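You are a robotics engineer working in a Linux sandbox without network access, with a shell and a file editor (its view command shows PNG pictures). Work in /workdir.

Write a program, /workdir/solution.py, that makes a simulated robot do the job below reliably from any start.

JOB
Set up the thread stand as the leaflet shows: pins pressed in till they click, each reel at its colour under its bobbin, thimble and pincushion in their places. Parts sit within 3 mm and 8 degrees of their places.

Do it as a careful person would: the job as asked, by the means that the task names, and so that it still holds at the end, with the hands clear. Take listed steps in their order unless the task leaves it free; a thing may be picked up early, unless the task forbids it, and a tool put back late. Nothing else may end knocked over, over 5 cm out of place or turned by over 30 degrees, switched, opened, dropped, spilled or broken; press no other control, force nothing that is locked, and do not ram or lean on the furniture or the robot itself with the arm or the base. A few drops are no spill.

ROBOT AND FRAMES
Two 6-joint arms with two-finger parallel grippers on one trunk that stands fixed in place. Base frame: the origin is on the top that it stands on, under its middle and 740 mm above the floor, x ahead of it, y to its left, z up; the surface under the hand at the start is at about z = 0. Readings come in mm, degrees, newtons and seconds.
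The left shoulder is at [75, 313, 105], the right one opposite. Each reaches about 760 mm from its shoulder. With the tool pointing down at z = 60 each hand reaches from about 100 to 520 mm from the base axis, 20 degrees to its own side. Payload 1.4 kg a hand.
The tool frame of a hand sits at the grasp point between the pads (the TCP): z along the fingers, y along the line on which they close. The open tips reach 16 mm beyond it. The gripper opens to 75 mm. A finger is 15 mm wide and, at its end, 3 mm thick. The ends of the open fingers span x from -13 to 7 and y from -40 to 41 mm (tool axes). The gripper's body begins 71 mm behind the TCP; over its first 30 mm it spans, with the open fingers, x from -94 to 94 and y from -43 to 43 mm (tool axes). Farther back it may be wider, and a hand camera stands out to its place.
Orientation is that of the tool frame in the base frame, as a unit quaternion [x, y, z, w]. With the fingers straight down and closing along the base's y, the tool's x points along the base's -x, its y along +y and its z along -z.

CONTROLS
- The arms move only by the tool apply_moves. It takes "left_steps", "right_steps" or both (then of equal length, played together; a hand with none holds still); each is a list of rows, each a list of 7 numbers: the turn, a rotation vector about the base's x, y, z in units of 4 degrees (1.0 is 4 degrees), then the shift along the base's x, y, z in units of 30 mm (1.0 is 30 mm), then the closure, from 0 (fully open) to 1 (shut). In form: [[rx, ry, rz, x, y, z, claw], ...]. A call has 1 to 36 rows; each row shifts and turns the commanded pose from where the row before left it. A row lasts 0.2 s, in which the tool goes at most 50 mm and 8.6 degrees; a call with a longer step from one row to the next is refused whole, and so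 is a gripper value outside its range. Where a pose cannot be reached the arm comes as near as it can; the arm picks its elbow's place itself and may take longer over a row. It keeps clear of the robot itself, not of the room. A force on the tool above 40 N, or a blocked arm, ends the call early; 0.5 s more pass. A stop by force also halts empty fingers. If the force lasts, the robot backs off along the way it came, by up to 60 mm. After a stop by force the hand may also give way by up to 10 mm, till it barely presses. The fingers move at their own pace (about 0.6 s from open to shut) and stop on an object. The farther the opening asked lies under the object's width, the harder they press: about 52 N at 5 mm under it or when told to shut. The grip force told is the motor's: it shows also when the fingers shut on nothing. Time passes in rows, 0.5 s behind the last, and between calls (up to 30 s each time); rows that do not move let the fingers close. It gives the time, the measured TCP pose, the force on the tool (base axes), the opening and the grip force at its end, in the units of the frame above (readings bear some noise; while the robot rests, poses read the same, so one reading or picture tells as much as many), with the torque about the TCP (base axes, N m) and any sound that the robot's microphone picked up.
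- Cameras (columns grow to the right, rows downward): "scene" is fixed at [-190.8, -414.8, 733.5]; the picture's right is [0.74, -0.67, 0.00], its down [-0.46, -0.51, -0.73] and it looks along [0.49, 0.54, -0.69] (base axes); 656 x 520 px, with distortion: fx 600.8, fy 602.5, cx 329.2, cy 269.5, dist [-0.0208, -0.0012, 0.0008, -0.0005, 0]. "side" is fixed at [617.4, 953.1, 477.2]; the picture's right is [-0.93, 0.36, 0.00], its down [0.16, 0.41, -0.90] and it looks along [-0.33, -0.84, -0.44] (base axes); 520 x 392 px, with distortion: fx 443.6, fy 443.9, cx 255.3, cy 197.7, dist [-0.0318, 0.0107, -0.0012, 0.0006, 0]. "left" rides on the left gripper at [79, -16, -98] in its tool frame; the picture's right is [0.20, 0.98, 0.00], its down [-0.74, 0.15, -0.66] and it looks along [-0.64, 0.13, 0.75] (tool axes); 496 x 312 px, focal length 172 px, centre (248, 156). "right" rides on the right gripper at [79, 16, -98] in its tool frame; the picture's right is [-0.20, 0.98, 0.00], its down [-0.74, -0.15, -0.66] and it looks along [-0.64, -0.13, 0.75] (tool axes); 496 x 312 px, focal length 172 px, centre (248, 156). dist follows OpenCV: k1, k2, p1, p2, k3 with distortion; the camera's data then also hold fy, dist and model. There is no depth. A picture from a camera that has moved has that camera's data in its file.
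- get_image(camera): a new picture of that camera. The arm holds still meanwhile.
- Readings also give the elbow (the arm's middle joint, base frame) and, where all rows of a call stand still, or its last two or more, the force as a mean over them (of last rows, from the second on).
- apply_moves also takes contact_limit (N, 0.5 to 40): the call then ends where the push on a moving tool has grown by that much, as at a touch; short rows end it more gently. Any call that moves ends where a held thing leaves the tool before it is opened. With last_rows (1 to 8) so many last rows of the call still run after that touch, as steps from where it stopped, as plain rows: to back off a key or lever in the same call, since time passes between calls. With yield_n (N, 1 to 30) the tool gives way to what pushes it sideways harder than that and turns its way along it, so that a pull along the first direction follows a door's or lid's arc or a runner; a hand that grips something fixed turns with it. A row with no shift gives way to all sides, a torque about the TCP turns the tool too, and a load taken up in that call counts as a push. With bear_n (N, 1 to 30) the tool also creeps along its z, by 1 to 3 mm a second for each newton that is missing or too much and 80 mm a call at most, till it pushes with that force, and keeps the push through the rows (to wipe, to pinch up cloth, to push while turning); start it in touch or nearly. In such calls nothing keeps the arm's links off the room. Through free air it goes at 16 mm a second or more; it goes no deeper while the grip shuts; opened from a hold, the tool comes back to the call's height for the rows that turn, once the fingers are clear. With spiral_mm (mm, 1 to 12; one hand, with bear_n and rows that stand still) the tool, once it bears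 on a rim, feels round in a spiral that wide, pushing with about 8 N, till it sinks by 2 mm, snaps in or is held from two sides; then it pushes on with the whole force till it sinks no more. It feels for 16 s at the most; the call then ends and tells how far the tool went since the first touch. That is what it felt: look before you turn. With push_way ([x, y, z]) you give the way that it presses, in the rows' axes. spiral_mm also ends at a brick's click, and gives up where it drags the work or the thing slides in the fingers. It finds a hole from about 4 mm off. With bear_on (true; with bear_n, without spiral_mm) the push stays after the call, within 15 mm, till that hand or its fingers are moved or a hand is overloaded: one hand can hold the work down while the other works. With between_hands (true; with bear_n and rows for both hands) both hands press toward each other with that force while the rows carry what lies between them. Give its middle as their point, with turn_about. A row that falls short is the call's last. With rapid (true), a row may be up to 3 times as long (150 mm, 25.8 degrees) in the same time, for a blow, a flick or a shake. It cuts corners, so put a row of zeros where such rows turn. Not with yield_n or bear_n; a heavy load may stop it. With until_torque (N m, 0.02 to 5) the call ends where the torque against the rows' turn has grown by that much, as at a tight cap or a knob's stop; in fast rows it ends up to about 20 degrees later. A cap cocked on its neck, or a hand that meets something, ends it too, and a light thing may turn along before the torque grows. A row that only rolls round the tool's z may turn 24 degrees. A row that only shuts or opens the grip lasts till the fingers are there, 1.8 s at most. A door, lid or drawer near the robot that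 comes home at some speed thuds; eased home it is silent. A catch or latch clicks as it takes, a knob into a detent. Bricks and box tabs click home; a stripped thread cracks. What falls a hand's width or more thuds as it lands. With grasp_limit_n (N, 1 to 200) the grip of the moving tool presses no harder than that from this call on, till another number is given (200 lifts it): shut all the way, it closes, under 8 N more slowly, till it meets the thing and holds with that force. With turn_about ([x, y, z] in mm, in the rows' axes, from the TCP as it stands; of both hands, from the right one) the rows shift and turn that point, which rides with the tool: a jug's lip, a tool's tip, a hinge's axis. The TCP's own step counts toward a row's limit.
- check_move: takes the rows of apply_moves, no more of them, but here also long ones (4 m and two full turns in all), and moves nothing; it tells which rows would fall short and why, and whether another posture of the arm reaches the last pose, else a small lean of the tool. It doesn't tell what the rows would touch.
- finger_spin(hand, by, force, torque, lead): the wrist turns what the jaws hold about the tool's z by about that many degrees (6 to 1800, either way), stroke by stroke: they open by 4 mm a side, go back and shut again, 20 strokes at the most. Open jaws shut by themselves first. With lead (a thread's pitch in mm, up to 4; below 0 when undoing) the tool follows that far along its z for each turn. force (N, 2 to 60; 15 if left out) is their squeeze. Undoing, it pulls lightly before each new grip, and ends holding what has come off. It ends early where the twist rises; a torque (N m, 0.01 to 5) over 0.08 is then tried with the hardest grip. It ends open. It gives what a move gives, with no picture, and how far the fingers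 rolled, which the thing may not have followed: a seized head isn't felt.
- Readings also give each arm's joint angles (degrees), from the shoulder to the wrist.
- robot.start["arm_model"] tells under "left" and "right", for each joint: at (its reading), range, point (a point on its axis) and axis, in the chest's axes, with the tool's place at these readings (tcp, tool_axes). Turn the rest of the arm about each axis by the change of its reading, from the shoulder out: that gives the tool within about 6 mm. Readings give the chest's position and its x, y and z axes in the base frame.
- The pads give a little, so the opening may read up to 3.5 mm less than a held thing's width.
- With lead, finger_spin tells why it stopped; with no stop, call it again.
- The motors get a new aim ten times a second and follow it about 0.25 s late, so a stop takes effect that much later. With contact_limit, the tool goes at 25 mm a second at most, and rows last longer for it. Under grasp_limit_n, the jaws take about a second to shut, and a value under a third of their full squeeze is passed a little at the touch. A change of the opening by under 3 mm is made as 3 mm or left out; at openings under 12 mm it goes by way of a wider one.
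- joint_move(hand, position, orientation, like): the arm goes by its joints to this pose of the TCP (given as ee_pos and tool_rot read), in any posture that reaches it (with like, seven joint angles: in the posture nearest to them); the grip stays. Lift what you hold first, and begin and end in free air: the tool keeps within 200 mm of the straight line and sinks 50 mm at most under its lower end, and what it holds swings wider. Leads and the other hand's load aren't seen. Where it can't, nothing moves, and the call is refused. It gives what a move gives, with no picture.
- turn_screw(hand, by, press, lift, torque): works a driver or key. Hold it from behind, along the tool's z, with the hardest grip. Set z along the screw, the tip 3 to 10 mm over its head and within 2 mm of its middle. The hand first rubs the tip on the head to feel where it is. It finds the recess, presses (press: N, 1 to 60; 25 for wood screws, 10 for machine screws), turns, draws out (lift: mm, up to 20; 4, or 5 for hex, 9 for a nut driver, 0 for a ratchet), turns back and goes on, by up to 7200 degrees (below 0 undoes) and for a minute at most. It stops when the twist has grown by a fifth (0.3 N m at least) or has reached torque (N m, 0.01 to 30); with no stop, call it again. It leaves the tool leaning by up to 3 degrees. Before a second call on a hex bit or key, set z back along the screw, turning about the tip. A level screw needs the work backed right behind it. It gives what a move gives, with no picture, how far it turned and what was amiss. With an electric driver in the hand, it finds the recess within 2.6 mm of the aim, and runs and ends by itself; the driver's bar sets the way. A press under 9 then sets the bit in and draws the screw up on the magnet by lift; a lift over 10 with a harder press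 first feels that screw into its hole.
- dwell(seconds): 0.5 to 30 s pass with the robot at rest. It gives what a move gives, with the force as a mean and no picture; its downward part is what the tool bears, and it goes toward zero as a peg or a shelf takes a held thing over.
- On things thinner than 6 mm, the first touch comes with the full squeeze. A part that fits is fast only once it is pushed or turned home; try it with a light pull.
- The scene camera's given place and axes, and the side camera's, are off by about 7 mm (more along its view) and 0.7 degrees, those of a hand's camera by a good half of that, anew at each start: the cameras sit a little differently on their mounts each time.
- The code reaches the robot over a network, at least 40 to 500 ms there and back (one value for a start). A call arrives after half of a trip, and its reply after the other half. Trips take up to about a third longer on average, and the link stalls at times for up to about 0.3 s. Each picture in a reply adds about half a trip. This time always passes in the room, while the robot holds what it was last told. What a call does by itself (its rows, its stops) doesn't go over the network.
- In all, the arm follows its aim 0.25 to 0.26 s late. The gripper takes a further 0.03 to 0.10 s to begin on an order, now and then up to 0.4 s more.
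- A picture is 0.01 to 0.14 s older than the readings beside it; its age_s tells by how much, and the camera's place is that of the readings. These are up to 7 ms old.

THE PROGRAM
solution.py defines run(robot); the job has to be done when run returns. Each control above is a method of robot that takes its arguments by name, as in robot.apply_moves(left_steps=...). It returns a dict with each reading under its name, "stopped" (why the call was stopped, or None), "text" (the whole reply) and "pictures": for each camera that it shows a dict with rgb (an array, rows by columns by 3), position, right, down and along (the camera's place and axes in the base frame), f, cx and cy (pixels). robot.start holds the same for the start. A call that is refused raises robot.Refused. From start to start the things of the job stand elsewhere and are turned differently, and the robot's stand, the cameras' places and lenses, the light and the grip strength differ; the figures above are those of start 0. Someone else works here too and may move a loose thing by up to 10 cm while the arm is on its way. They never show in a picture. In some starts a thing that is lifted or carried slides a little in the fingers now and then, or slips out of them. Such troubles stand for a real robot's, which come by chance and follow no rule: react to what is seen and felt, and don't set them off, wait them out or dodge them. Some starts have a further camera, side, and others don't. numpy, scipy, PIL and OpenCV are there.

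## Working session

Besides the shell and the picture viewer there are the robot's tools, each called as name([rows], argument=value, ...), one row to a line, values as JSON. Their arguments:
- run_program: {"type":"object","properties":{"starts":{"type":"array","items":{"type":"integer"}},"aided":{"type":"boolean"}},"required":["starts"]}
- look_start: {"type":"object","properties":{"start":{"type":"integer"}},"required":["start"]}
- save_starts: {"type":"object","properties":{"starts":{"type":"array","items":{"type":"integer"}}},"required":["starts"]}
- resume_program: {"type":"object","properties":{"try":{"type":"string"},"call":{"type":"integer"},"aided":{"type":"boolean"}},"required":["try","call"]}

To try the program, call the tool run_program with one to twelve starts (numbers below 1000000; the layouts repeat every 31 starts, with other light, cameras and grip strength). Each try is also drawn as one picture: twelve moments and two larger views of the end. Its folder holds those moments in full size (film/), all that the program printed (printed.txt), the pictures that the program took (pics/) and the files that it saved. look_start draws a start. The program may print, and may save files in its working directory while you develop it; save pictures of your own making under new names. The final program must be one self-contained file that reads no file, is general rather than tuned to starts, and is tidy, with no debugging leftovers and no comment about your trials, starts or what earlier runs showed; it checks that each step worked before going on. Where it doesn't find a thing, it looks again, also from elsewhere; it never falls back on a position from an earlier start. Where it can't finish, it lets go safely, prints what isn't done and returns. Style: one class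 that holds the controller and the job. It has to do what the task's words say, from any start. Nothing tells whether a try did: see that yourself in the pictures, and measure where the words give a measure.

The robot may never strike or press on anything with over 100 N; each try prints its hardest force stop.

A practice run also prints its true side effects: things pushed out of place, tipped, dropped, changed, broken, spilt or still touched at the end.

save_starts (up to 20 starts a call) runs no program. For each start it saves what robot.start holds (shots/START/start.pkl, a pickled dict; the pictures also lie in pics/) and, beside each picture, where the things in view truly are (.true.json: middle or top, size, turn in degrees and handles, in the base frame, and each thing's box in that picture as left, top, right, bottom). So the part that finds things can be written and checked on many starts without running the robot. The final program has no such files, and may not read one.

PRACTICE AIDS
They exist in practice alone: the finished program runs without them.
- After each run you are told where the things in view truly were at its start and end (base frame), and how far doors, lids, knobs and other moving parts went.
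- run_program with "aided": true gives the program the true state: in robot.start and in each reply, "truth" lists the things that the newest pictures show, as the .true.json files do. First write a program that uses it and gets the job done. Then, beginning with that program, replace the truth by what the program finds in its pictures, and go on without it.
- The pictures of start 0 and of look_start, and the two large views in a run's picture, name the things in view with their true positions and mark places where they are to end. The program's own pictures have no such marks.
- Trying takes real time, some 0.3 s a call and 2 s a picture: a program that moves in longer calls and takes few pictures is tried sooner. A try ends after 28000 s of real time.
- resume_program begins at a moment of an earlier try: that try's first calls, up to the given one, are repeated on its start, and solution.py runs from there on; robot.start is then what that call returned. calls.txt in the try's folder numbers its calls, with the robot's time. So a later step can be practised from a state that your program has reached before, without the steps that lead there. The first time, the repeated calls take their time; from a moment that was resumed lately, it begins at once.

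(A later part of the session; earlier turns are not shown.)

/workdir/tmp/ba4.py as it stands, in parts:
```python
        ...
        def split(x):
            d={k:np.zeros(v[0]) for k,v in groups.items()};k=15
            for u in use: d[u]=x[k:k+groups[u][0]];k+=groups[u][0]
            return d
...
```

run_program(starts=[338,339,340,341,342,343,344,345,346,347])

```text
start 338: the program ran to its end; ended at 1476 s after 832 calls; force stops 0; side effects: none; picture: runs/057_start338/film.png
truly, at the start (base frame, mm): thread stand middle [276.0, 178.0, 24.0], turned -81.0 degrees; red cotton reel middle [450.0, 437.0, 21.0], turned 37.0 degrees; red wound bobbin middle [61.0, -88.0, 6.0], turned -138.0 degrees; yellow cotton reel middle [323.0, 457.0, 21.0], turned -67.0 degrees; yellow wound bobbin middle [198.0, -173.0, 6.0], turned -127.0 degrees; green cotton reel middle [399.0, 537.0, 21.0], turned -115.0 degrees; green wound bobbin middle [102.0, 106.0, 6.0], turned -112.0 degrees; blue cotton reel middle [293.0, 387.0, 21.0], turned 75.0 degrees; blue wound bobbin middle [354.0, -25.0, 6.0], turned -76.0 degrees; purple cotton reel middle [468.0, 316.0, 21.0], turned -139.0 degrees; purple wound bobbin middle [217.0, -22.0, 6.0], turned 88.0 degrees; pink cotton reel middle [257.0, 554.0, 21.0], turned -111.0 degrees; pink wound bobbin middle [178.0, -11.0, 6.0], turned -79.0 degrees; steel thimble middle [148.0, 239.0, 11.0], turned -31.0 degrees; red pincushion middle [246.0, 495.0, 19.0], turned -92.0 degrees; brass reel pin middle [347.0, -114.0, 48.0], turned -74.0 degrees
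truly, at the end (base frame, mm): thread stand middle [276.0, 178.0, 24.0], turned -81.0 degrees; red cotton reel middle [226.0, 276.0, 47.0], turned 22.0 degrees; red wound bobbin middle [226.0, 276.0, 74.0], turned -23.0 degrees; yellow cotton reel middle [236.0, 212.0, 47.0], turned -90.0 degrees; yellow wound bobbin middle [235.0, 212.0, 74.0], turned -74.0 degrees; green cotton reel middle [247.0, 148.0, 47.0], turned -143.0 degrees; green wound bobbin middle [247.0, 147.0, 74.0], turned -83.0 degrees; blue cotton reel middle [300.0, 288.0, 71.0], turned 54.0 degrees; blue wound bobbin middle [301.0, 288.0, 98.0], turned -23.0 degrees; purple cotton reel middle [309.0, 224.0, 71.0], turned -155.0 degrees; purple wound bobbin middle [310.0, 224.0, 98.0], turned 125.0 degrees; pink cotton reel middle [319.0, 159.0, 71.0], turned 159.0 degrees; pink wound bobbin middle [319.0, 158.0, 98.0], turned -41.0 degrees; steel thimble middle [254.0, 76.0, 35.0], turned 36.0 degrees; red pincushion middle [328.0, 87.0, 57.0], turned -151.0 degrees; brass reel pin middle [227.0, 276.0, 50.0], turned -5.0 degrees

start 339: the program ran to its end; ended at 1273 s after 722 calls; force stops 0; side effects: none; picture: runs/057_start339/film.png
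truly, at the start (base frame, mm): thread stand middle [322.0, -169.0, 24.0], turned 29.0 degrees; red cotton reel middle [317.0, 32.0, 21.0], turned -158.0 degrees; red wound bobbin middle [464.0, -566.0, 6.0], turned 124.0 degrees; yellow cotton reel middle [237.0, 32.0, 21.0], turned 45.0 degrees; yellow wound bobbin middle [681.0, -364.0, 6.0], turned -100.0 degrees; green wound bobbin middle [371.0, -394.0, 6.0], turned -73.0 degrees; blue cotton reel middle [150.0, -71.0, 21.0], turned 140.0 degrees; blue wound bobbin middle [499.0, -266.0, 6.0], turned -176.0 degrees; purple cotton reel middle [338.0, 94.0, 21.0], turned -68.0 degrees; purple wound bobbin middle [265.0, -409.0, 6.0], turned 56.0 degrees; pink cotton reel middle [222.0, 119.0, 21.0], turned -15.0 degrees; pink wound bobbin middle [335.0, -367.0, 6.0], turned -46.0 degrees; steel thimble middle [95.0, -17.0, 11.0], turned -5.0 degrees; red pincushion middle [89.0, -152.0, 19.0], turned -21.0 degrees; brass reel pin middle [513.0, -204.0, 48.0], turned -38.0 degrees; brass reel pin middle [553.0, -235.0, 48.0], turned -38.0 degrees
truly, at the end (base frame, mm): thread stand middle [322.0, -169.0, 24.0], turned 29.0 degrees; red cotton reel middle [248.0, -248.0, 47.0], turned 125.0 degrees; red wound bobbin middle [248.0, -249.0, 74.0], turned 168.0 degrees; yellow cotton reel middle [303.0, -217.0, 47.0], turned -40.0 degrees; yellow wound bobbin middle [303.0, -218.0, 74.0], turned -40.0 degrees; green cotton reel middle [361.0, -185.0, 47.0], turned -106.0 degrees; green wound bobbin middle [362.0, -186.0, 74.0], turned -21.0 degrees; blue cotton reel middle [212.0, -185.0, 71.0], turned 110.0 degrees; blue wound bobbin middle [212.0, -184.0, 98.0], turned -108.0 degrees; purple cotton reel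 middle [268.0, -152.0, 71.0], turned -84.0 degrees; purple wound bobbin middle [269.0, -153.0, 98.0], turned 123.0 degrees; pink cotton reel middle [324.0, -121.0, 71.0], turned -38.0 degrees; pink wound bobbin middle [324.0, -121.0, 98.0], turned -17.0 degrees; steel thimble middle [426.0, -155.0, 35.0], turned -132.0 degrees; red pincushion middle [390.0, -90.0, 57.0], turned -89.0 degrees; brass reel pin middle [247.0, -249.0, 50.0], turned -34.0 degrees

start 340: the program ran to its end; ended at 1162 s after 713 calls; force stops 0; side effects: none; picture: runs/057_start340/film.png
truly, at the start (base frame, mm): thread stand middle [351.0, 81.0, 24.0], turned -68.0 degrees; red cotton reel middle [436.0, 406.0, 21.0], turned -115.0 degrees; red wound bobbin middle [57.0, -129.0, 6.0], turned 71.0 degrees; yellow cotton reel middle [333.0, 363.0, 21.0], turned 74.0 degrees; yellow wound bobbin middle [273.0, -276.0, 6.0], turned 9.0 degrees; green cotton reel middle [347.0, 448.0, 21.0], turned -124.0 degrees; green wound bobbin middle [196.0, -109.0, 6.0], turned 95.0 degrees; blue cotton reel middle [276.0, 338.0, 21.0], turned -81.0 degrees; blue wound bobbin middle [149.0, -65.0, 6.0], turned -174.0 degrees; purple cotton reel middle [486.0, 276.0, 21.0], turned -127.0 degrees; purple wound bobbin middle [180.0, -177.0, 6.0], turned -111.0 degrees; pink cotton reel middle [244.0, 387.0, 21.0], turned 86.0 degrees; pink wound bobbin middle [191.0, -37.0, 6.0], turned -135.0 degrees; steel thimble middle [308.0, 278.0, 11.0], turned -108.0 degrees; red pincushion middle [157.0, 267.0, 19.0], turned -112.0 degrees; brass reel pin middle [353.0, -142.0, 48.0], turned -105.0 degrees
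truly, at the end (base frame, mm): thread stand middle [351.0, 81.0, 24.0], turned -68.0 degrees; red cotton reel middle [279.0, 166.0, 47.0], turned -115.0 degrees; yellow cotton reel middle [304.0, 105.0, 47.0], turned 75.0 degrees; yellow wound bobbin middle [305.0, 105.0, 74.0], turned 62.0 degrees; green cotton reel middle [329.0, 45.0, 47.0], turned -135.0 degrees; green wound bobbin middle [329.0, 44.0, 74.0], turned 94.0 degrees; blue cotton reel middle [348.0, 194.0, 71.0], turned -112.0 degrees; blue wound bobbin middle [348.0, 194.0, 98.0], turned -122.0 degrees; purple cotton reel middle [372.0, 133.0, 71.0], turned -149.0 degrees; purple wound bobbin middle [372.0, 134.0, 98.0], turned -65.0 degrees; pink cotton reel middle [396.0, 73.0, 71.0], turned 55.0 degrees; pink wound bobbin middle [396.0, 73.0, 98.0], turned -99.0 degrees; steel thimble middle [354.0, -22.0, 35.0], turned -95.0 degrees; red pincushion middle [422.0, 5.0, 57.0], turned 76.0 degrees; brass reel pin middle [280.0, 166.0, 50.0], turned -75.0 degrees; brass reel pin middle [305.0, 105.0, 50.0], turned -68.0 degrees

start 341: the program ran to its end; ended at 1300 s after 745 calls; force stops 0; side effects: none; picture: runs/057_start341/film.png
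truly, at the start (base frame, mm): thread stand middle [313.0, 216.0, 24.0], turned 174.0 degrees; red cotton reel middle [500.0, 475.0, 21.0], turned 40.0 degrees; red wound bobbin middle [24.0, -76.0, 6.0], turned -153.0 degrees; yellow cotton reel middle [248.0, 429.0, 21.0], turned 73.0 degrees; yellow wound bobbin middle [266.0, -85.0, 6.0], turned -110.0 degrees; green cotton reel middle [377.0, 500.0, 21.0], turned 87.0 degrees; green wound bobbin middle [225.0, 85.0, 6.0], turned -89.0 degrees; blue cotton reel middle [322.0, 370.0, 21.0], turned 65.0 degrees; blue wound bobbin middle [242.0, -42.0, 6.0], turned -119.0 degrees; purple cotton reel middle [411.0, 427.0, 21.0], turned 94.0 degrees; purple wound bobbin middle [88.0, 87.0, 6.0], turned 45.0 degrees; pink cotton reel middle [345.0, 582.0, 21.0], turned -160.0 degrees; pink wound bobbin middle [311.0, 87.0, 6.0], turned -68.0 degrees; steel thimble middle [145.0, 373.0, 11.0], turned -79.0 degrees; red pincushion middle [249.0, 493.0, 19.0], turned -66.0 degrees; brass reel pin middle [415.0, 26.0, 48.0], turned -106.0 degrees
truly, at the end (base frame, mm): thread stand middle [313.0, 216.0, 24.0], turned 174.0 degrees; red cotton reel middle [421.0, 236.0, 47.0], turned 63.0 degrees; red wound bobbin middle [420.0, 236.0, 74.0], turned 23.0 degrees; yellow cotton reel middle [356.0, 244.0, 47.0], turned 107.0 degrees; yellow wound bobbin middle [356.0, 244.0, 74.0], turned -57.0 degrees; green cotton reel middle [293.0, 251.0, 47.0], turned 107.0 degrees; green wound bobbin middle [292.0, 252.0, 74.0], turned -51.0 degrees; blue cotton reel middle [412.0, 164.0, 71.0], turned 11.0 degrees; blue wound bobbin middle [412.0, 164.0, 98.0], turned -98.0 degrees; purple cotton reel middle [347.0, 172.0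, 71.0], turned 50.0 degrees; purple wound bobbin middle [346.0, 171.0, 98.0], turned 106.0 degrees; pink cotton reel middle [283.0, 178.0, 71.0], turned 125.0 degrees; pink wound bobbin middle [284.0, 178.0, 98.0], turned -60.0 degrees; steel thimble middle [222.0, 264.0, 35.0], turned -116.0 degrees; red pincushion middle [213.0, 190.0, 57.0], turned -141.0 degrees; brass reel pin middle [292.0, 252.0, 49.0], turned -67.0 degrees

start 342: the program ran to its end; ended at 1234 s after 743 calls; force stops 0; side effects: none; picture: runs/057_start342/film.png
truly, at the start (base frame, mm): thread stand middle [260.0, 124.0, 24.0], turned 17.0 degrees; red cotton reel middle [447.0, 253.0, 21.0], turned 3.0 degrees; red wound bobbin middle [221.0, -119.0, 6.0], turned -11.0 degrees; yellow cotton reel middle [391.0, 400.0, 21.0], turned -130.0 degrees; yellow wound bobbin middle [305.0, -241.0, 6.0], turned 171.0 degrees; green cotton reel middle [294.0, 431.0, 21.0], turned -147.0 degrees; green wound bobbin middle [195.0, -72.0, 6.0], turned 151.0 degrees; blue cotton reel middle [272.0, 329.0, 21.0], turned -104.0 degrees; blue wound bobbin middle [282.0, -168.0, 6.0], turned 140.0 degrees; purple cotton reel middle [384.0, 336.0, 21.0], turned 144.0 degrees; purple wound bobbin middle [110.0, -55.0, 6.0], turned -1.0 degrees; pink cotton reel middle [234.0, 550.0, 21.0], turned 18.0 degrees; pink wound bobbin middle [370.0, -17.0, 6.0], turned 14.0 degrees; steel thimble middle [309.0, 276.0, 11.0], turned 60.0 degrees; red pincushion middle [197.0, 406.0, 19.0], turned -88.0 degrees; brass reel pin middle [371.0, -135.0, 48.0], turned -58.0 degrees
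truly, at the end (base frame, mm): thread stand middle [260.0, 124.0, 24.0], turned 17.0 degrees; red cotton reel middle [169.0, 62.0, 47.0], turned -58.0 degrees; red wound bobbin middle [169.0, 61.0, 74.0], turned 19.0 degrees; yellow cotton reel middle [231.0, 80.0, 47.0], turned 162.0 degrees; yellow wound bobbin middle [231.0, 79.0, 74.0], turned -138.0 degrees; green cotton reel middle [293.0, 99.0, 47.0], turned 149.0 degrees; green wound bobbin middle [293.0, 98.0, 74.0], turned 150.0 degrees; blue cotton reel middle [147.0, 132.0, 71.0], turned -179.0 degrees; blue wound bobbin middle [148.0, 132.0, 98.0], turned -177.0 degrees; purple cotton reel middle [208.0, 151.0, 71.0], turned 91.0 degrees; purple wound bobbin middle [209.0, 151.0, 98.0], turned 35.0 degrees; pink cotton reel middle [271.0, 170.0, 71.0], turned -73.0 degrees; pink wound bobbin middle [271.0, 169.0, 98.0], turned 29.0 degrees; steel thimble middle [363.0, 116.0, 35.0], turned 8.0 degrees; red pincushion middle [341.0, 187.0, 57.0], turned -171.0 degrees; brass reel pin middle [169.0, 62.0, 49.0], turned -11.0 degrees

start 343: the program ran to its end; ended at 1261 s after 787 calls; force stops 0; side effects: none; picture: runs/057_start343/film.png
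truly, at the start (base frame, mm): thread stand middle [233.0, 72.0, 24.0], turned -4.0 degrees; red cotton reel middle [395.0, 405.0, 21.0], turned -63.0 degrees; red wound bobbin middle [158.0, -199.0, 6.0], turned 46.0 degrees; yellow cotton reel middle [233.0, 310.0, 21.0], turned -105.0 degrees; yellow wound bobbin middle [347.0, -164.0, 6.0], turned -158.0 degrees; green cotton reel middle [486.0, 486.0, 21.0], turned 14.0 degrees; green wound bobbin middle [140.0, -122.0, 6.0], turned 175.0 degrees; blue cotton reel middle [287.0, 215.0, 21.0], turned 88.0 degrees; blue wound bobbin middle [180.0, -47.0, 6.0], turned -103.0 degrees; purple cotton reel middle [393.0, 209.0, 21.0], turned 19.0 degrees; purple wound bobbin middle [96.0, -74.0, 6.0], turned -128.0 degrees; pink cotton reel middle [382.0, 323.0, 21.0], turned -177.0 degrees; pink wound bobbin middle [317.0, -108.0, 6.0], turned -166.0 degrees; steel thimble middle [181.0, 310.0, 11.0], turned -159.0 degrees; red pincushion middle [230.0, 431.0, 19.0], turned -101.0 degrees; brass reel pin middle [416.0, -103.0, 48.0], turned -98.0 degrees
truly, at the end (base frame, mm): thread stand middle [233.0, 72.0, 24.0], turned -4.0 degrees; red cotton reel middle [126.0, 46.0, 47.0], turned -152.0 degrees; red wound bobbin middle [126.0, 47.0, 74.0], turned 36.0 degrees; yellow cotton reel middle [190.0, 42.0, 47.0], turned 172.0 degrees; yellow wound bobbin middle [191.0, 42.0, 74.0], turned -95.0 degrees; green cotton reel middle [256.0, 37.0, 47.0], turned -62.0 degrees; green wound bobbin middle [256.0, 36.0, 74.0], turned -179.0 degrees; blue cotton reel middle [132.0, 121.0, 71.0], turned 41.0 degrees; blue wound bobbin middle [132.0, 120.0, 98.0], turned -86.0 degrees; purple cotton reel middle [197.0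, 116.0, 71.0], turned -18.0 degrees; purple wound bobbin middle [196.0, 116.0, 98.0], turned -98.0 degrees; pink cotton reel middle [262.0, 111.0, 71.0], turned 132.0 degrees; pink wound bobbin middle [262.0, 111.0, 98.0], turned -154.0 degrees; steel thimble middle [327.0, 26.0, 35.0], turned 165.0 degrees; red pincushion middle [334.0, 102.0, 57.0], turned 176.0 degrees; brass reel pin middle [126.0, 47.0, 49.0], turned -56.0 degrees

start 344: the program ran to its end; ended at 1422 s after 778 calls; force stops 0; side effects: none; picture: runs/057_start344/film.png
truly, at the start (base frame, mm): thread stand middle [315.0, 194.0, 24.0], turned -108.0 degrees; red cotton reel middle [371.0, 437.0, 21.0], turned -91.0 degrees; red wound bobbin middle [142.0, -149.0, 6.0], turned 38.0 degrees; yellow cotton reel middle [278.0, 523.0, 21.0], turned -21.0 degrees; yellow wound bobbin middle [208.0, -199.0, 6.0], turned 53.0 degrees; green cotton reel middle [377.0, 551.0, 21.0], turned 48.0 degrees; green wound bobbin middle [188.0, -6.0, 6.0], turned 55.0 degrees; blue cotton reel middle [310.0, 413.0, 21.0], turned -49.0 degrees; blue wound bobbin middle [281.0, -93.0, 6.0], turned -14.0 degrees; purple cotton reel middle [442.0, 416.0, 21.0], turned 88.0 degrees; purple wound bobbin middle [230.0, -86.0, 6.0], turned 135.0 degrees; pink cotton reel middle [409.0, 603.0, 21.0], turned -87.0 degrees; pink wound bobbin middle [389.0, 15.0, 6.0], turned -102.0 degrees; steel thimble middle [156.0, 303.0, 11.0], turned 21.0 degrees; red pincushion middle [106.0, 464.0, 19.0], turned -88.0 degrees; brass reel pin middle [341.0, -58.0, 48.0], turned -74.0 degrees
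truly, at the end (base frame, mm): thread stand middle [315.0, 194.0, 24.0], turned -108.0 degrees; red cotton reel middle [314.0, 303.0, 47.0], turned -122.0 degrees; red wound bobbin middle [315.0, 304.0, 74.0], turned 118.0 degrees; yellow cotton reel middle [294.0, 243.0, 47.0], turned -81.0 degrees; yellow wound bobbin middle [295.0, 243.0, 74.0], turned 128.0 degrees; green cotton reel middle [275.0, 181.0, 47.0], turned -13.0 degrees; green wound bobbin middle [276.0, 180.0, 74.0], turned 93.0 degrees; blue cotton reel middle [385.0, 282.0, 71.0], turned -72.0 degrees; blue wound bobbin middle [386.0, 282.0, 98.0], turned 41.0 degrees; purple cotton reel middle [366.0, 220.0, 71.0], turned 58.0 degrees; purple wound bobbin middle [365.0, 220.0, 98.0], turned -172.0 degrees; pink cotton reel middle [346.0, 158.0, 71.0], turned -148.0 degrees; pink wound bobbin middle [347.0, 158.0, 98.0], turned -51.0 degrees; steel thimble middle [250.0, 114.0, 35.0], turned -120.0 degrees; red pincushion middle [321.0, 91.0, 57.0], turned 135.0 degrees; brass reel pin middle [346.0, 158.0, 73.0], turned -44.0 degrees

start 345: the program ran to its end; ended at 1406 s after 787 calls; force stops 0; side effects: none; picture: runs/057_start345/film.png
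truly, at the start (base frame, mm): thread stand middle [264.0, 170.0, 24.0], turned 2.0 degrees; red cotton reel middle [432.0, 416.0, 21.0], turned 11.0 degrees; red wound bobbin middle [202.0, -212.0, 6.0], turned 147.0 degrees; yellow cotton reel middle [289.0, 460.0, 21.0], turned -161.0 degrees; yellow wound bobbin middle [380.0, -250.0, 6.0], turned 32.0 degrees; green cotton reel middle [440.0, 519.0, 21.0], turned -55.0 degrees; green wound bobbin middle [112.0, -141.0, 6.0], turned -46.0 degrees; blue cotton reel middle [316.0, 303.0, 21.0], turned -115.0 degrees; blue wound bobbin middle [330.0, -185.0, 6.0], turned -84.0 degrees; purple cotton reel middle [334.0, 360.0, 21.0], turned -84.0 degrees; purple wound bobbin middle [238.0, -34.0, 6.0], turned 64.0 degrees; pink cotton reel middle [193.0, 510.0, 21.0], turned 134.0 degrees; pink wound bobbin middle [207.0, -123.0, 6.0], turned -77.0 degrees; steel thimble middle [262.0, 329.0, 11.0], turned -92.0 degrees; red pincushion middle [161.0, 406.0, 19.0], turned -98.0 degrees; brass reel pin middle [355.0, -27.0, 48.0], turned -82.0 degrees
truly, at the end (base frame, mm): thread stand middle [263.0, 170.0, 24.0], turned 2.0 degrees; red cotton reel middle [159.0, 133.0, 47.0], turned -49.0 degrees; red wound bobbin middle [159.0, 133.0, 74.0], turned 154.0 degrees; yellow cotton reel middle [224.0, 135.0, 47.0], turned 118.0 degrees; yellow wound bobbin middle [225.0, 135.0, 74.0], turned 93.0 degrees; green cotton reel middle [289.0, 138.0, 47.0], turned -132.0 degrees; green wound bobbin middle [288.0, 138.0, 74.0], turned -8.0 degrees; blue cotton reel middle [157.0, 205.0, 71.0], turned -122.0 degrees; blue wound bobbin middle [157.0, 205.0, 98.0], turned -25.0 degrees; purple cotton reel middle [221.0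, 209.0, 71.0], turned -123.0 degrees; purple wound bobbin middle [221.0, 210.0, 98.0], turned 92.0 degrees; pink cotton reel middle [286.0, 212.0, 71.0], turned 43.0 degrees; pink wound bobbin middle [286.0, 211.0, 98.0], turned -32.0 degrees; steel thimble middle [363.0, 136.0, 35.0], turned -177.0 degrees; red pincushion middle [358.0, 211.0, 57.0], turned 157.0 degrees; brass reel pin middle [160.0, 132.0, 50.0], turned -61.0 degrees

start 346: the program ran to its end; ended at 1350 s after 846 calls; force stops 0; side effects: none; picture: runs/057_start346/film.png
truly, at the start (base frame, mm): thread stand middle [364.0, 127.0, 24.0], turned -43.0 degrees; red cotton reel middle [662.0, 195.0, 21.0], turned -28.0 degrees; red wound bobbin middle [-94.0, 15.0, 6.0], turned 125.0 degrees; yellow cotton reel middle [619.0, 282.0, 21.0], turned -14.0 degrees; yellow wound bobbin middle [28.0, -73.0, 6.0], turned 91.0 degrees; green cotton reel middle [706.0, 316.0, 21.0], turned -19.0 degrees; green wound bobbin middle [136.0, 245.0, 6.0], turned 179.0 degrees; blue cotton reel middle [513.0, 217.0, 21.0], turned -101.0 degrees; blue wound bobbin middle [131.0, -38.0, 6.0], turned -152.0 degrees; purple cotton reel middle [601.0, 221.0, 21.0], turned -63.0 degrees; purple wound bobbin middle [175.0, 114.0, 6.0], turned -143.0 degrees; pink cotton reel middle [650.0, 454.0, 21.0], turned 161.0 degrees; pink wound bobbin middle [141.0, 86.0, 6.0], turned -109.0 degrees; steel thimble middle [468.0, 265.0, 11.0], turned 14.0 degrees; red pincushion middle [467.0, 454.0, 19.0], turned -107.0 degrees; brass reel pin middle [296.0, 0.0, 48.0], turned -143.0 degrees
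truly, at the end (base frame, mm): thread stand middle [360.0, 128.0, 24.0], turned -45.0 degrees; red cotton reel middle [262.0, 178.0, 47.0], turned -71.0 degrees; red wound bobbin middle [262.0, 178.0, 74.0], turned -153.0 degrees; yellow cotton reel middle [309.0, 132.0, 47.0], turned -53.0 degrees; yellow wound bobbin middle [308.0, 133.0, 74.0], turned 24.0 degrees; green cotton reel middle [355.0, 87.0, 47.0], turned -39.0 degrees; green wound bobbin middle [354.0, 87.0, 74.0], turned 36.0 degrees; blue cotton reel middle [314.0, 231.0, 71.0], turned -110.0 degrees; blue wound bobbin middle [313.0, 231.0, 98.0], turned -86.0 degrees; purple cotton reel middle [360.0, 186.0, 71.0], turned -86.0 degrees; purple wound bobbin middle [359.0, 186.0, 98.0], turned -105.0 degrees; pink cotton reel middle [407.0, 140.0, 71.0], turned -170.0 degrees; pink wound bobbin middle [406.0, 139.0, 98.0], turned -55.0 degrees; steel thimble middle [403.0, 33.0, 35.0], turned 49.0 degrees; red pincushion middle [456.0, 86.0, 57.0], turned -97.0 degrees; brass reel pin middle [262.0, 178.0, 50.0], turned -125.0 degrees

start 347: the program ran to its end; ended at 1267 s after 814 calls; force stops 0; side effects: none; picture: runs/057_start347/film.png
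truly, at the start (base frame, mm): thread stand middle [256.0, 7.0, 24.0], turned -93.0 degrees; red cotton reel middle [356.0, 315.0, 21.0], turned 41.0 degrees; red wound bobbin middle [304.0, -308.0, 6.0], turned -171.0 degrees; yellow cotton reel middle [247.0, 280.0, 21.0], turned -86.0 degrees; yellow wound bobbin middle [314.0, -261.0, 6.0], turned 154.0 degrees; green cotton reel middle [468.0, 372.0, 21.0], turned -57.0 degrees; green wound bobbin middle [97.0, -23.0, 6.0], turned -43.0 degrees; blue cotton reel middle [280.0, 218.0, 21.0], turned -112.0 degrees; blue wound bobbin middle [219.0, -248.0, 6.0], turned -34.0 degrees; purple cotton reel middle [378.0, 249.0, 21.0], turned -38.0 degrees; purple wound bobbin middle [136.0, -233.0, 6.0], turned -58.0 degrees; pink cotton reel middle [330.0, 389.0, 21.0], turned 24.0 degrees; pink wound bobbin middle [296.0, -179.0, 6.0], turned 41.0 degrees; steel thimble middle [60.0, 119.0, 11.0], turned 34.0 degrees; red pincushion middle [228.0, 335.0, 19.0], turned -87.0 degrees; brass reel pin middle [373.0, -233.0, 48.0], turned -66.0 degrees
truly, at the end (base frame, mm): thread stand middle [256.0, 7.0, 24.0], turned -93.0 degrees; red cotton reel middle [228.0, 114.0, 47.0], turned 21.0 degrees; red wound bobbin middle [229.0, 114.0, 74.0], turned -106.0 degrees; yellow cotton reel middle [224.0, 49.0, 47.0], turned -72.0 degrees; yellow wound bobbin middle [225.0, 48.0, 74.0], turned -145.0 degrees; green cotton reel middle [221.0, -15.0, 47.0], turned -72.0 degrees; green wound bobbin middle [220.0, -15.0, 74.0], turned -23.0 degrees; blue cotton reel middle [302.0, 109.0, 71.0], turned -126.0 degrees; blue wound bobbin middle [303.0, 108.0, 98.0], turned -3.0 degrees; purple cotton reel middle [298.0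, 44.0, 71.0], turned -77.0 degrees; purple wound bobbin middle [299.0, 44.0, 98.0], turned 100.0 degrees; pink cotton reel middle [295.0, -19.0, 71.0], turned -14.0 degrees; pink wound bobbin middle [294.0, -20.0, 98.0], turned 89.0 degrees; steel thimble middle [213.0, -87.0, 35.0], turned 95.0 degrees; red pincushion middle [287.0, -91.0, 57.0], turned -145.0 degrees; brass reel pin middle [229.0, 114.0, 50.0], turned -12.0 degrees
```

```bash
cd /workdir; for s in 338 339 340 341 342 343 344 345 346 347; do echo $s dwell $(grep dwell runs/057_start$s/calls.txt | cut -d' ' -f1 | xargs) printed $(wc -c < runs/057_start$s/printed.txt); done; grep dwell runs/056_start329/calls.txt; python - <<'E'
import cv2,glob,os,numpy as np
fs=sorted(glob.glob('/workdir/runs/057_start340/pics/*.png'),key=lambda f:int(os.path.basename(f).split('_')[0]))[-6:]
print([os.path.basename(f) for f in fs])
ims=[cv2.resize(cv2.imread(f),(660,415),interpolation=cv2.INTER_CUBIC) for f in fs]
cv2.imwrite('/workdir/tmp/a.png',np.concatenate([np.concatenate(ims[:3],1),np.concatenate(ims[3:],1)]))
E
```

```text
338 dwell printed 0
339 dwell printed 0
340 dwell printed 0
341 dwell printed 0
342 dwell printed 0
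343 dwell printed 0
344 dwell 570 printed 0
345 dwell 501 printed 0
346 dwell printed 0
347 dwell printed 0
507 904.0 s dwell
['741_left.png', '746_left.png', '751_left.png', '756_left.png', '760_left.png', '764_left.png']
```

View /workdir/tmp/a.png

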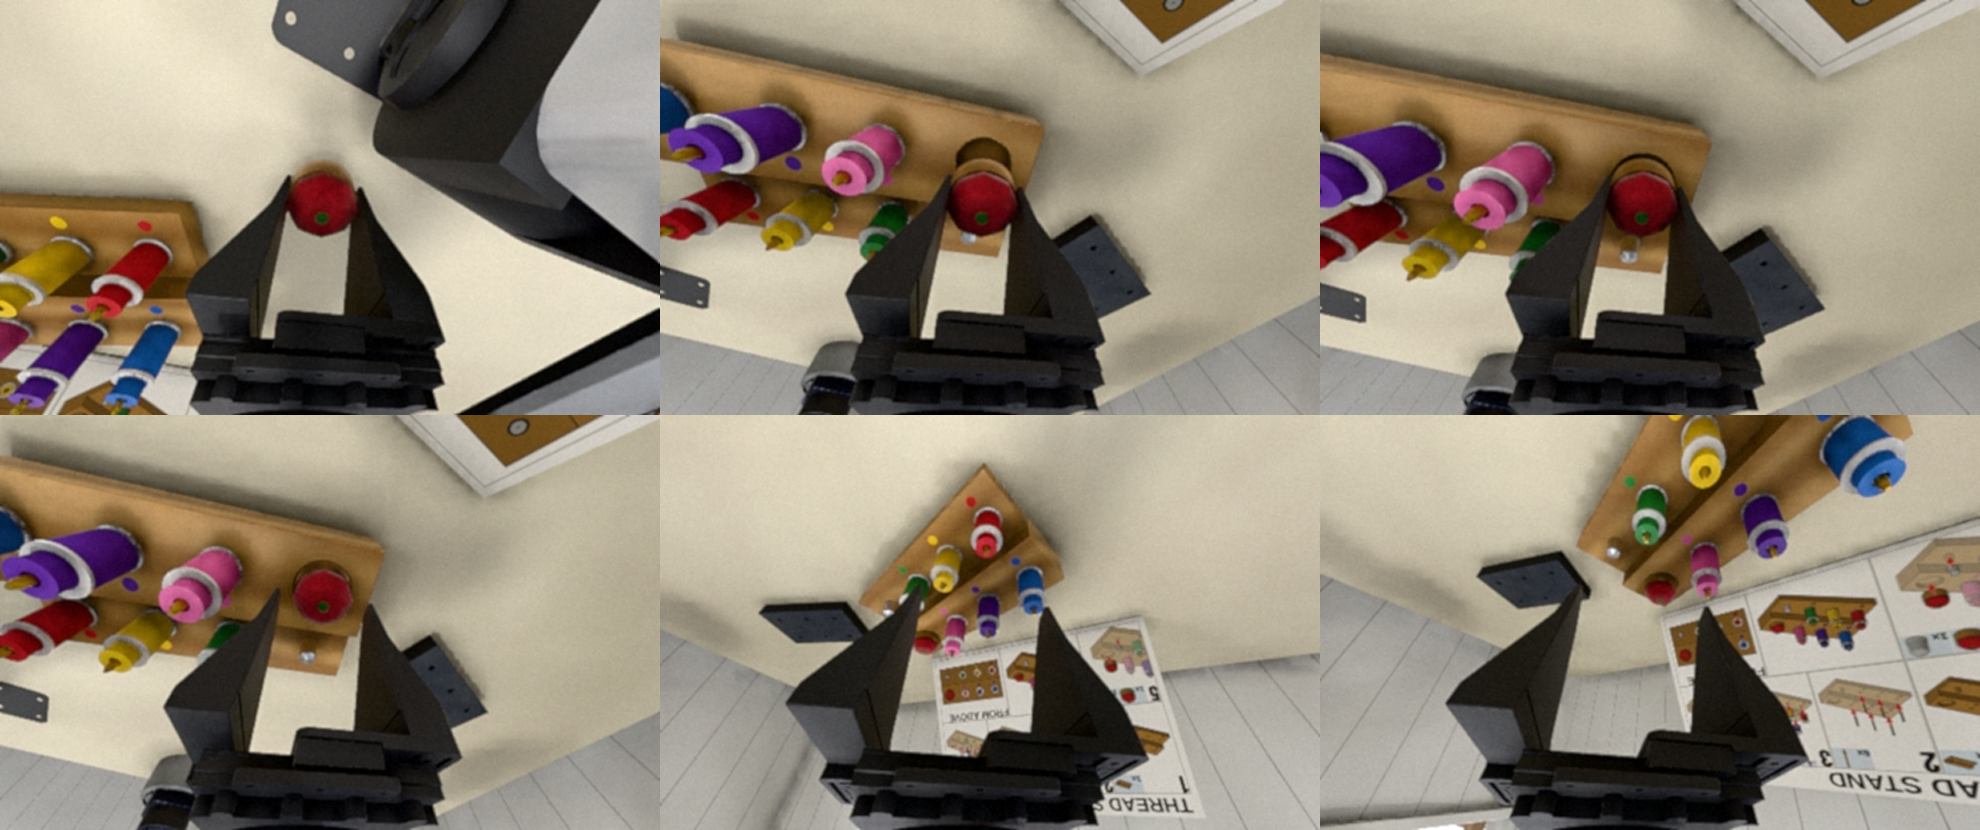

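```bash
cd /workdir && cat > tmp/dw.py <<'E'
import cv2,glob,os,numpy as np,sys
rows=[]
for d,c in (('056_start329',507),('057_start344',570),('057_start345',501)):
    d='/workdir/runs/'+d
    fs=sorted([f for f in glob.glob(d+'/pics/*.png') if not os.path.basename(f).startswith('000_')],key=lambda f:int(os.path.basename(f).split('_')[0]))
    gi=[int(l.split()[0]) for l in open(d+'/calls.txt') if 'get_image' in l];fm=dict(zip(gi[::-1],fs[::-1]))
    pick=[n for n in gi if n<c and n in fm][-2:]+[n for n in gi if n>c and n in fm][:2]
    print(d,len(fs),len(gi),[(n,os.path.basename(fm[n])) for n in pick])
    rows.append(np.concatenate([cv2.resize(cv2.imread(fm[n]),(496,312)) for n in pick],1))
cv2.imwrite('/workdir/tmp/b.png',np.concatenate(rows))
E
python tmp/dw.py
```

```text
/workdir/runs/056_start329 207 207 [(500, '550_left.png'), (503, '553_left.png'), (511, '562_left.png'), (514, '565_left.png')]
/workdir/runs/057_start344 203 203 [(557, '611_left.png'), (560, '614_left.png'), (574, '628_left.png'), (577, '631_left.png')]
/workdir/runs/057_start345 201 201 [(494, '545_left.png'), (497, '548_left.png'), (508, '559_left.png'), (511, '562_left.png')]
```

View /workdir/tmp/b.png

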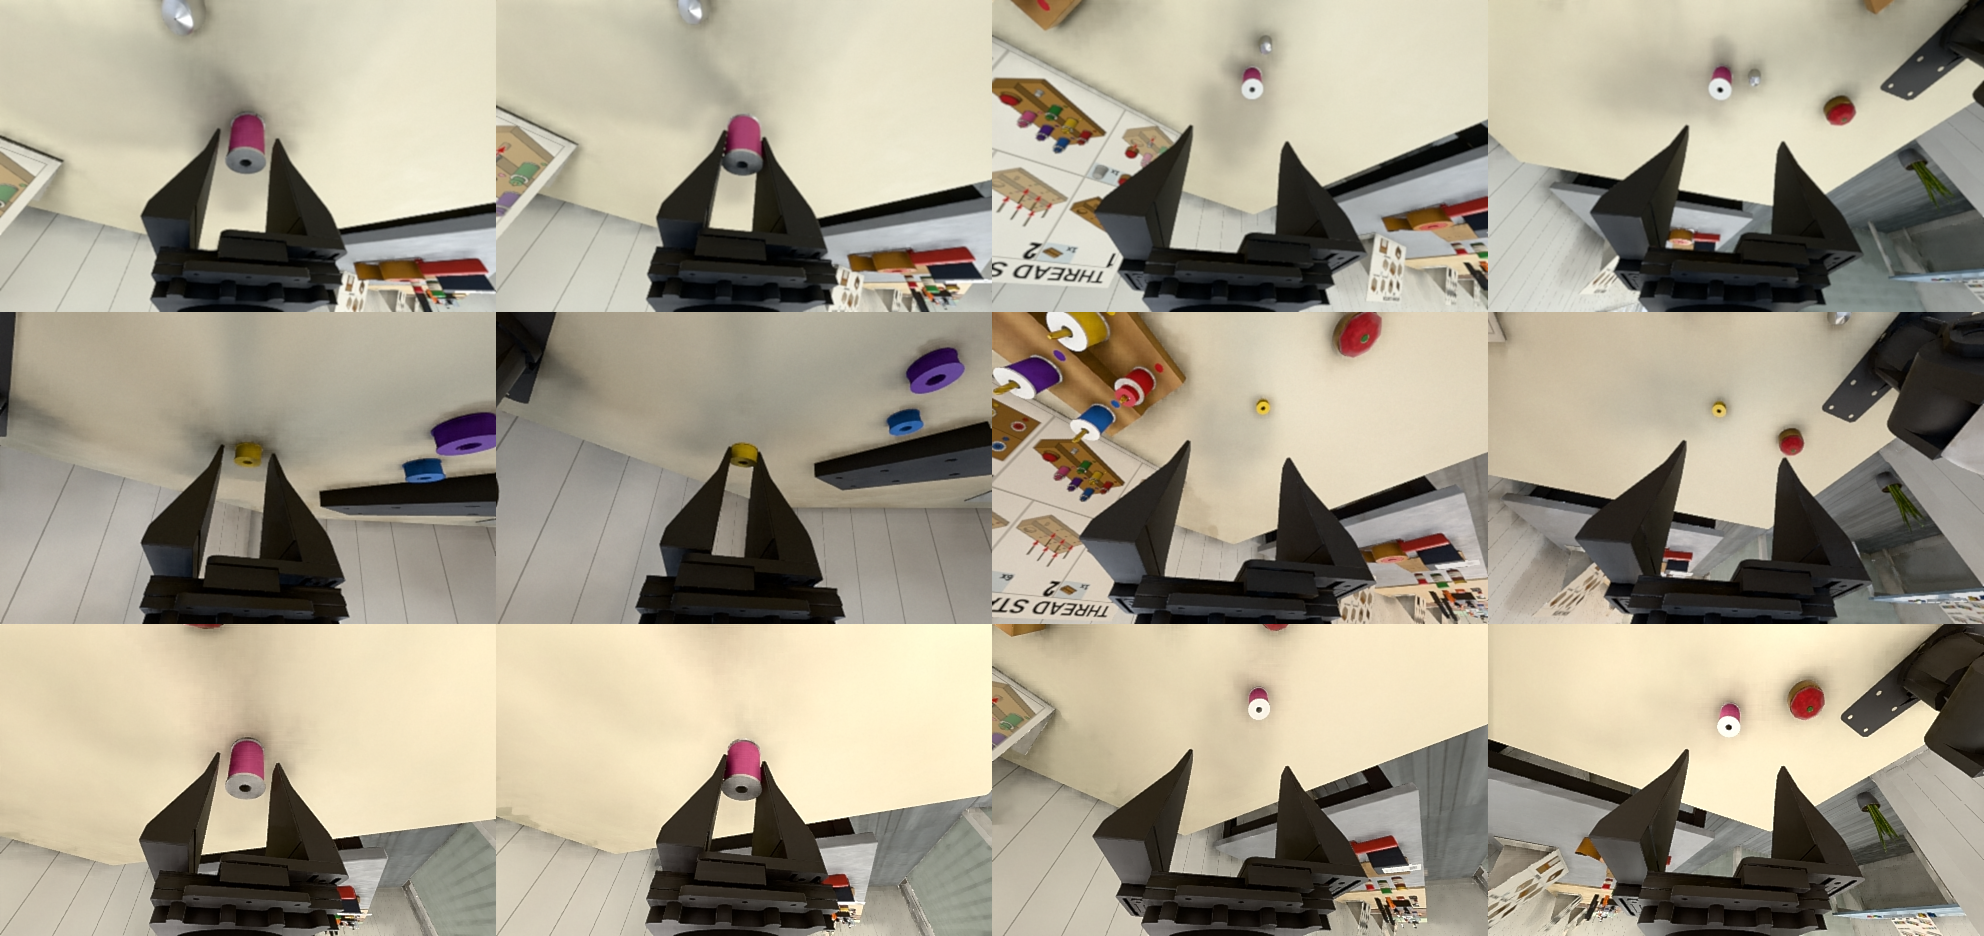

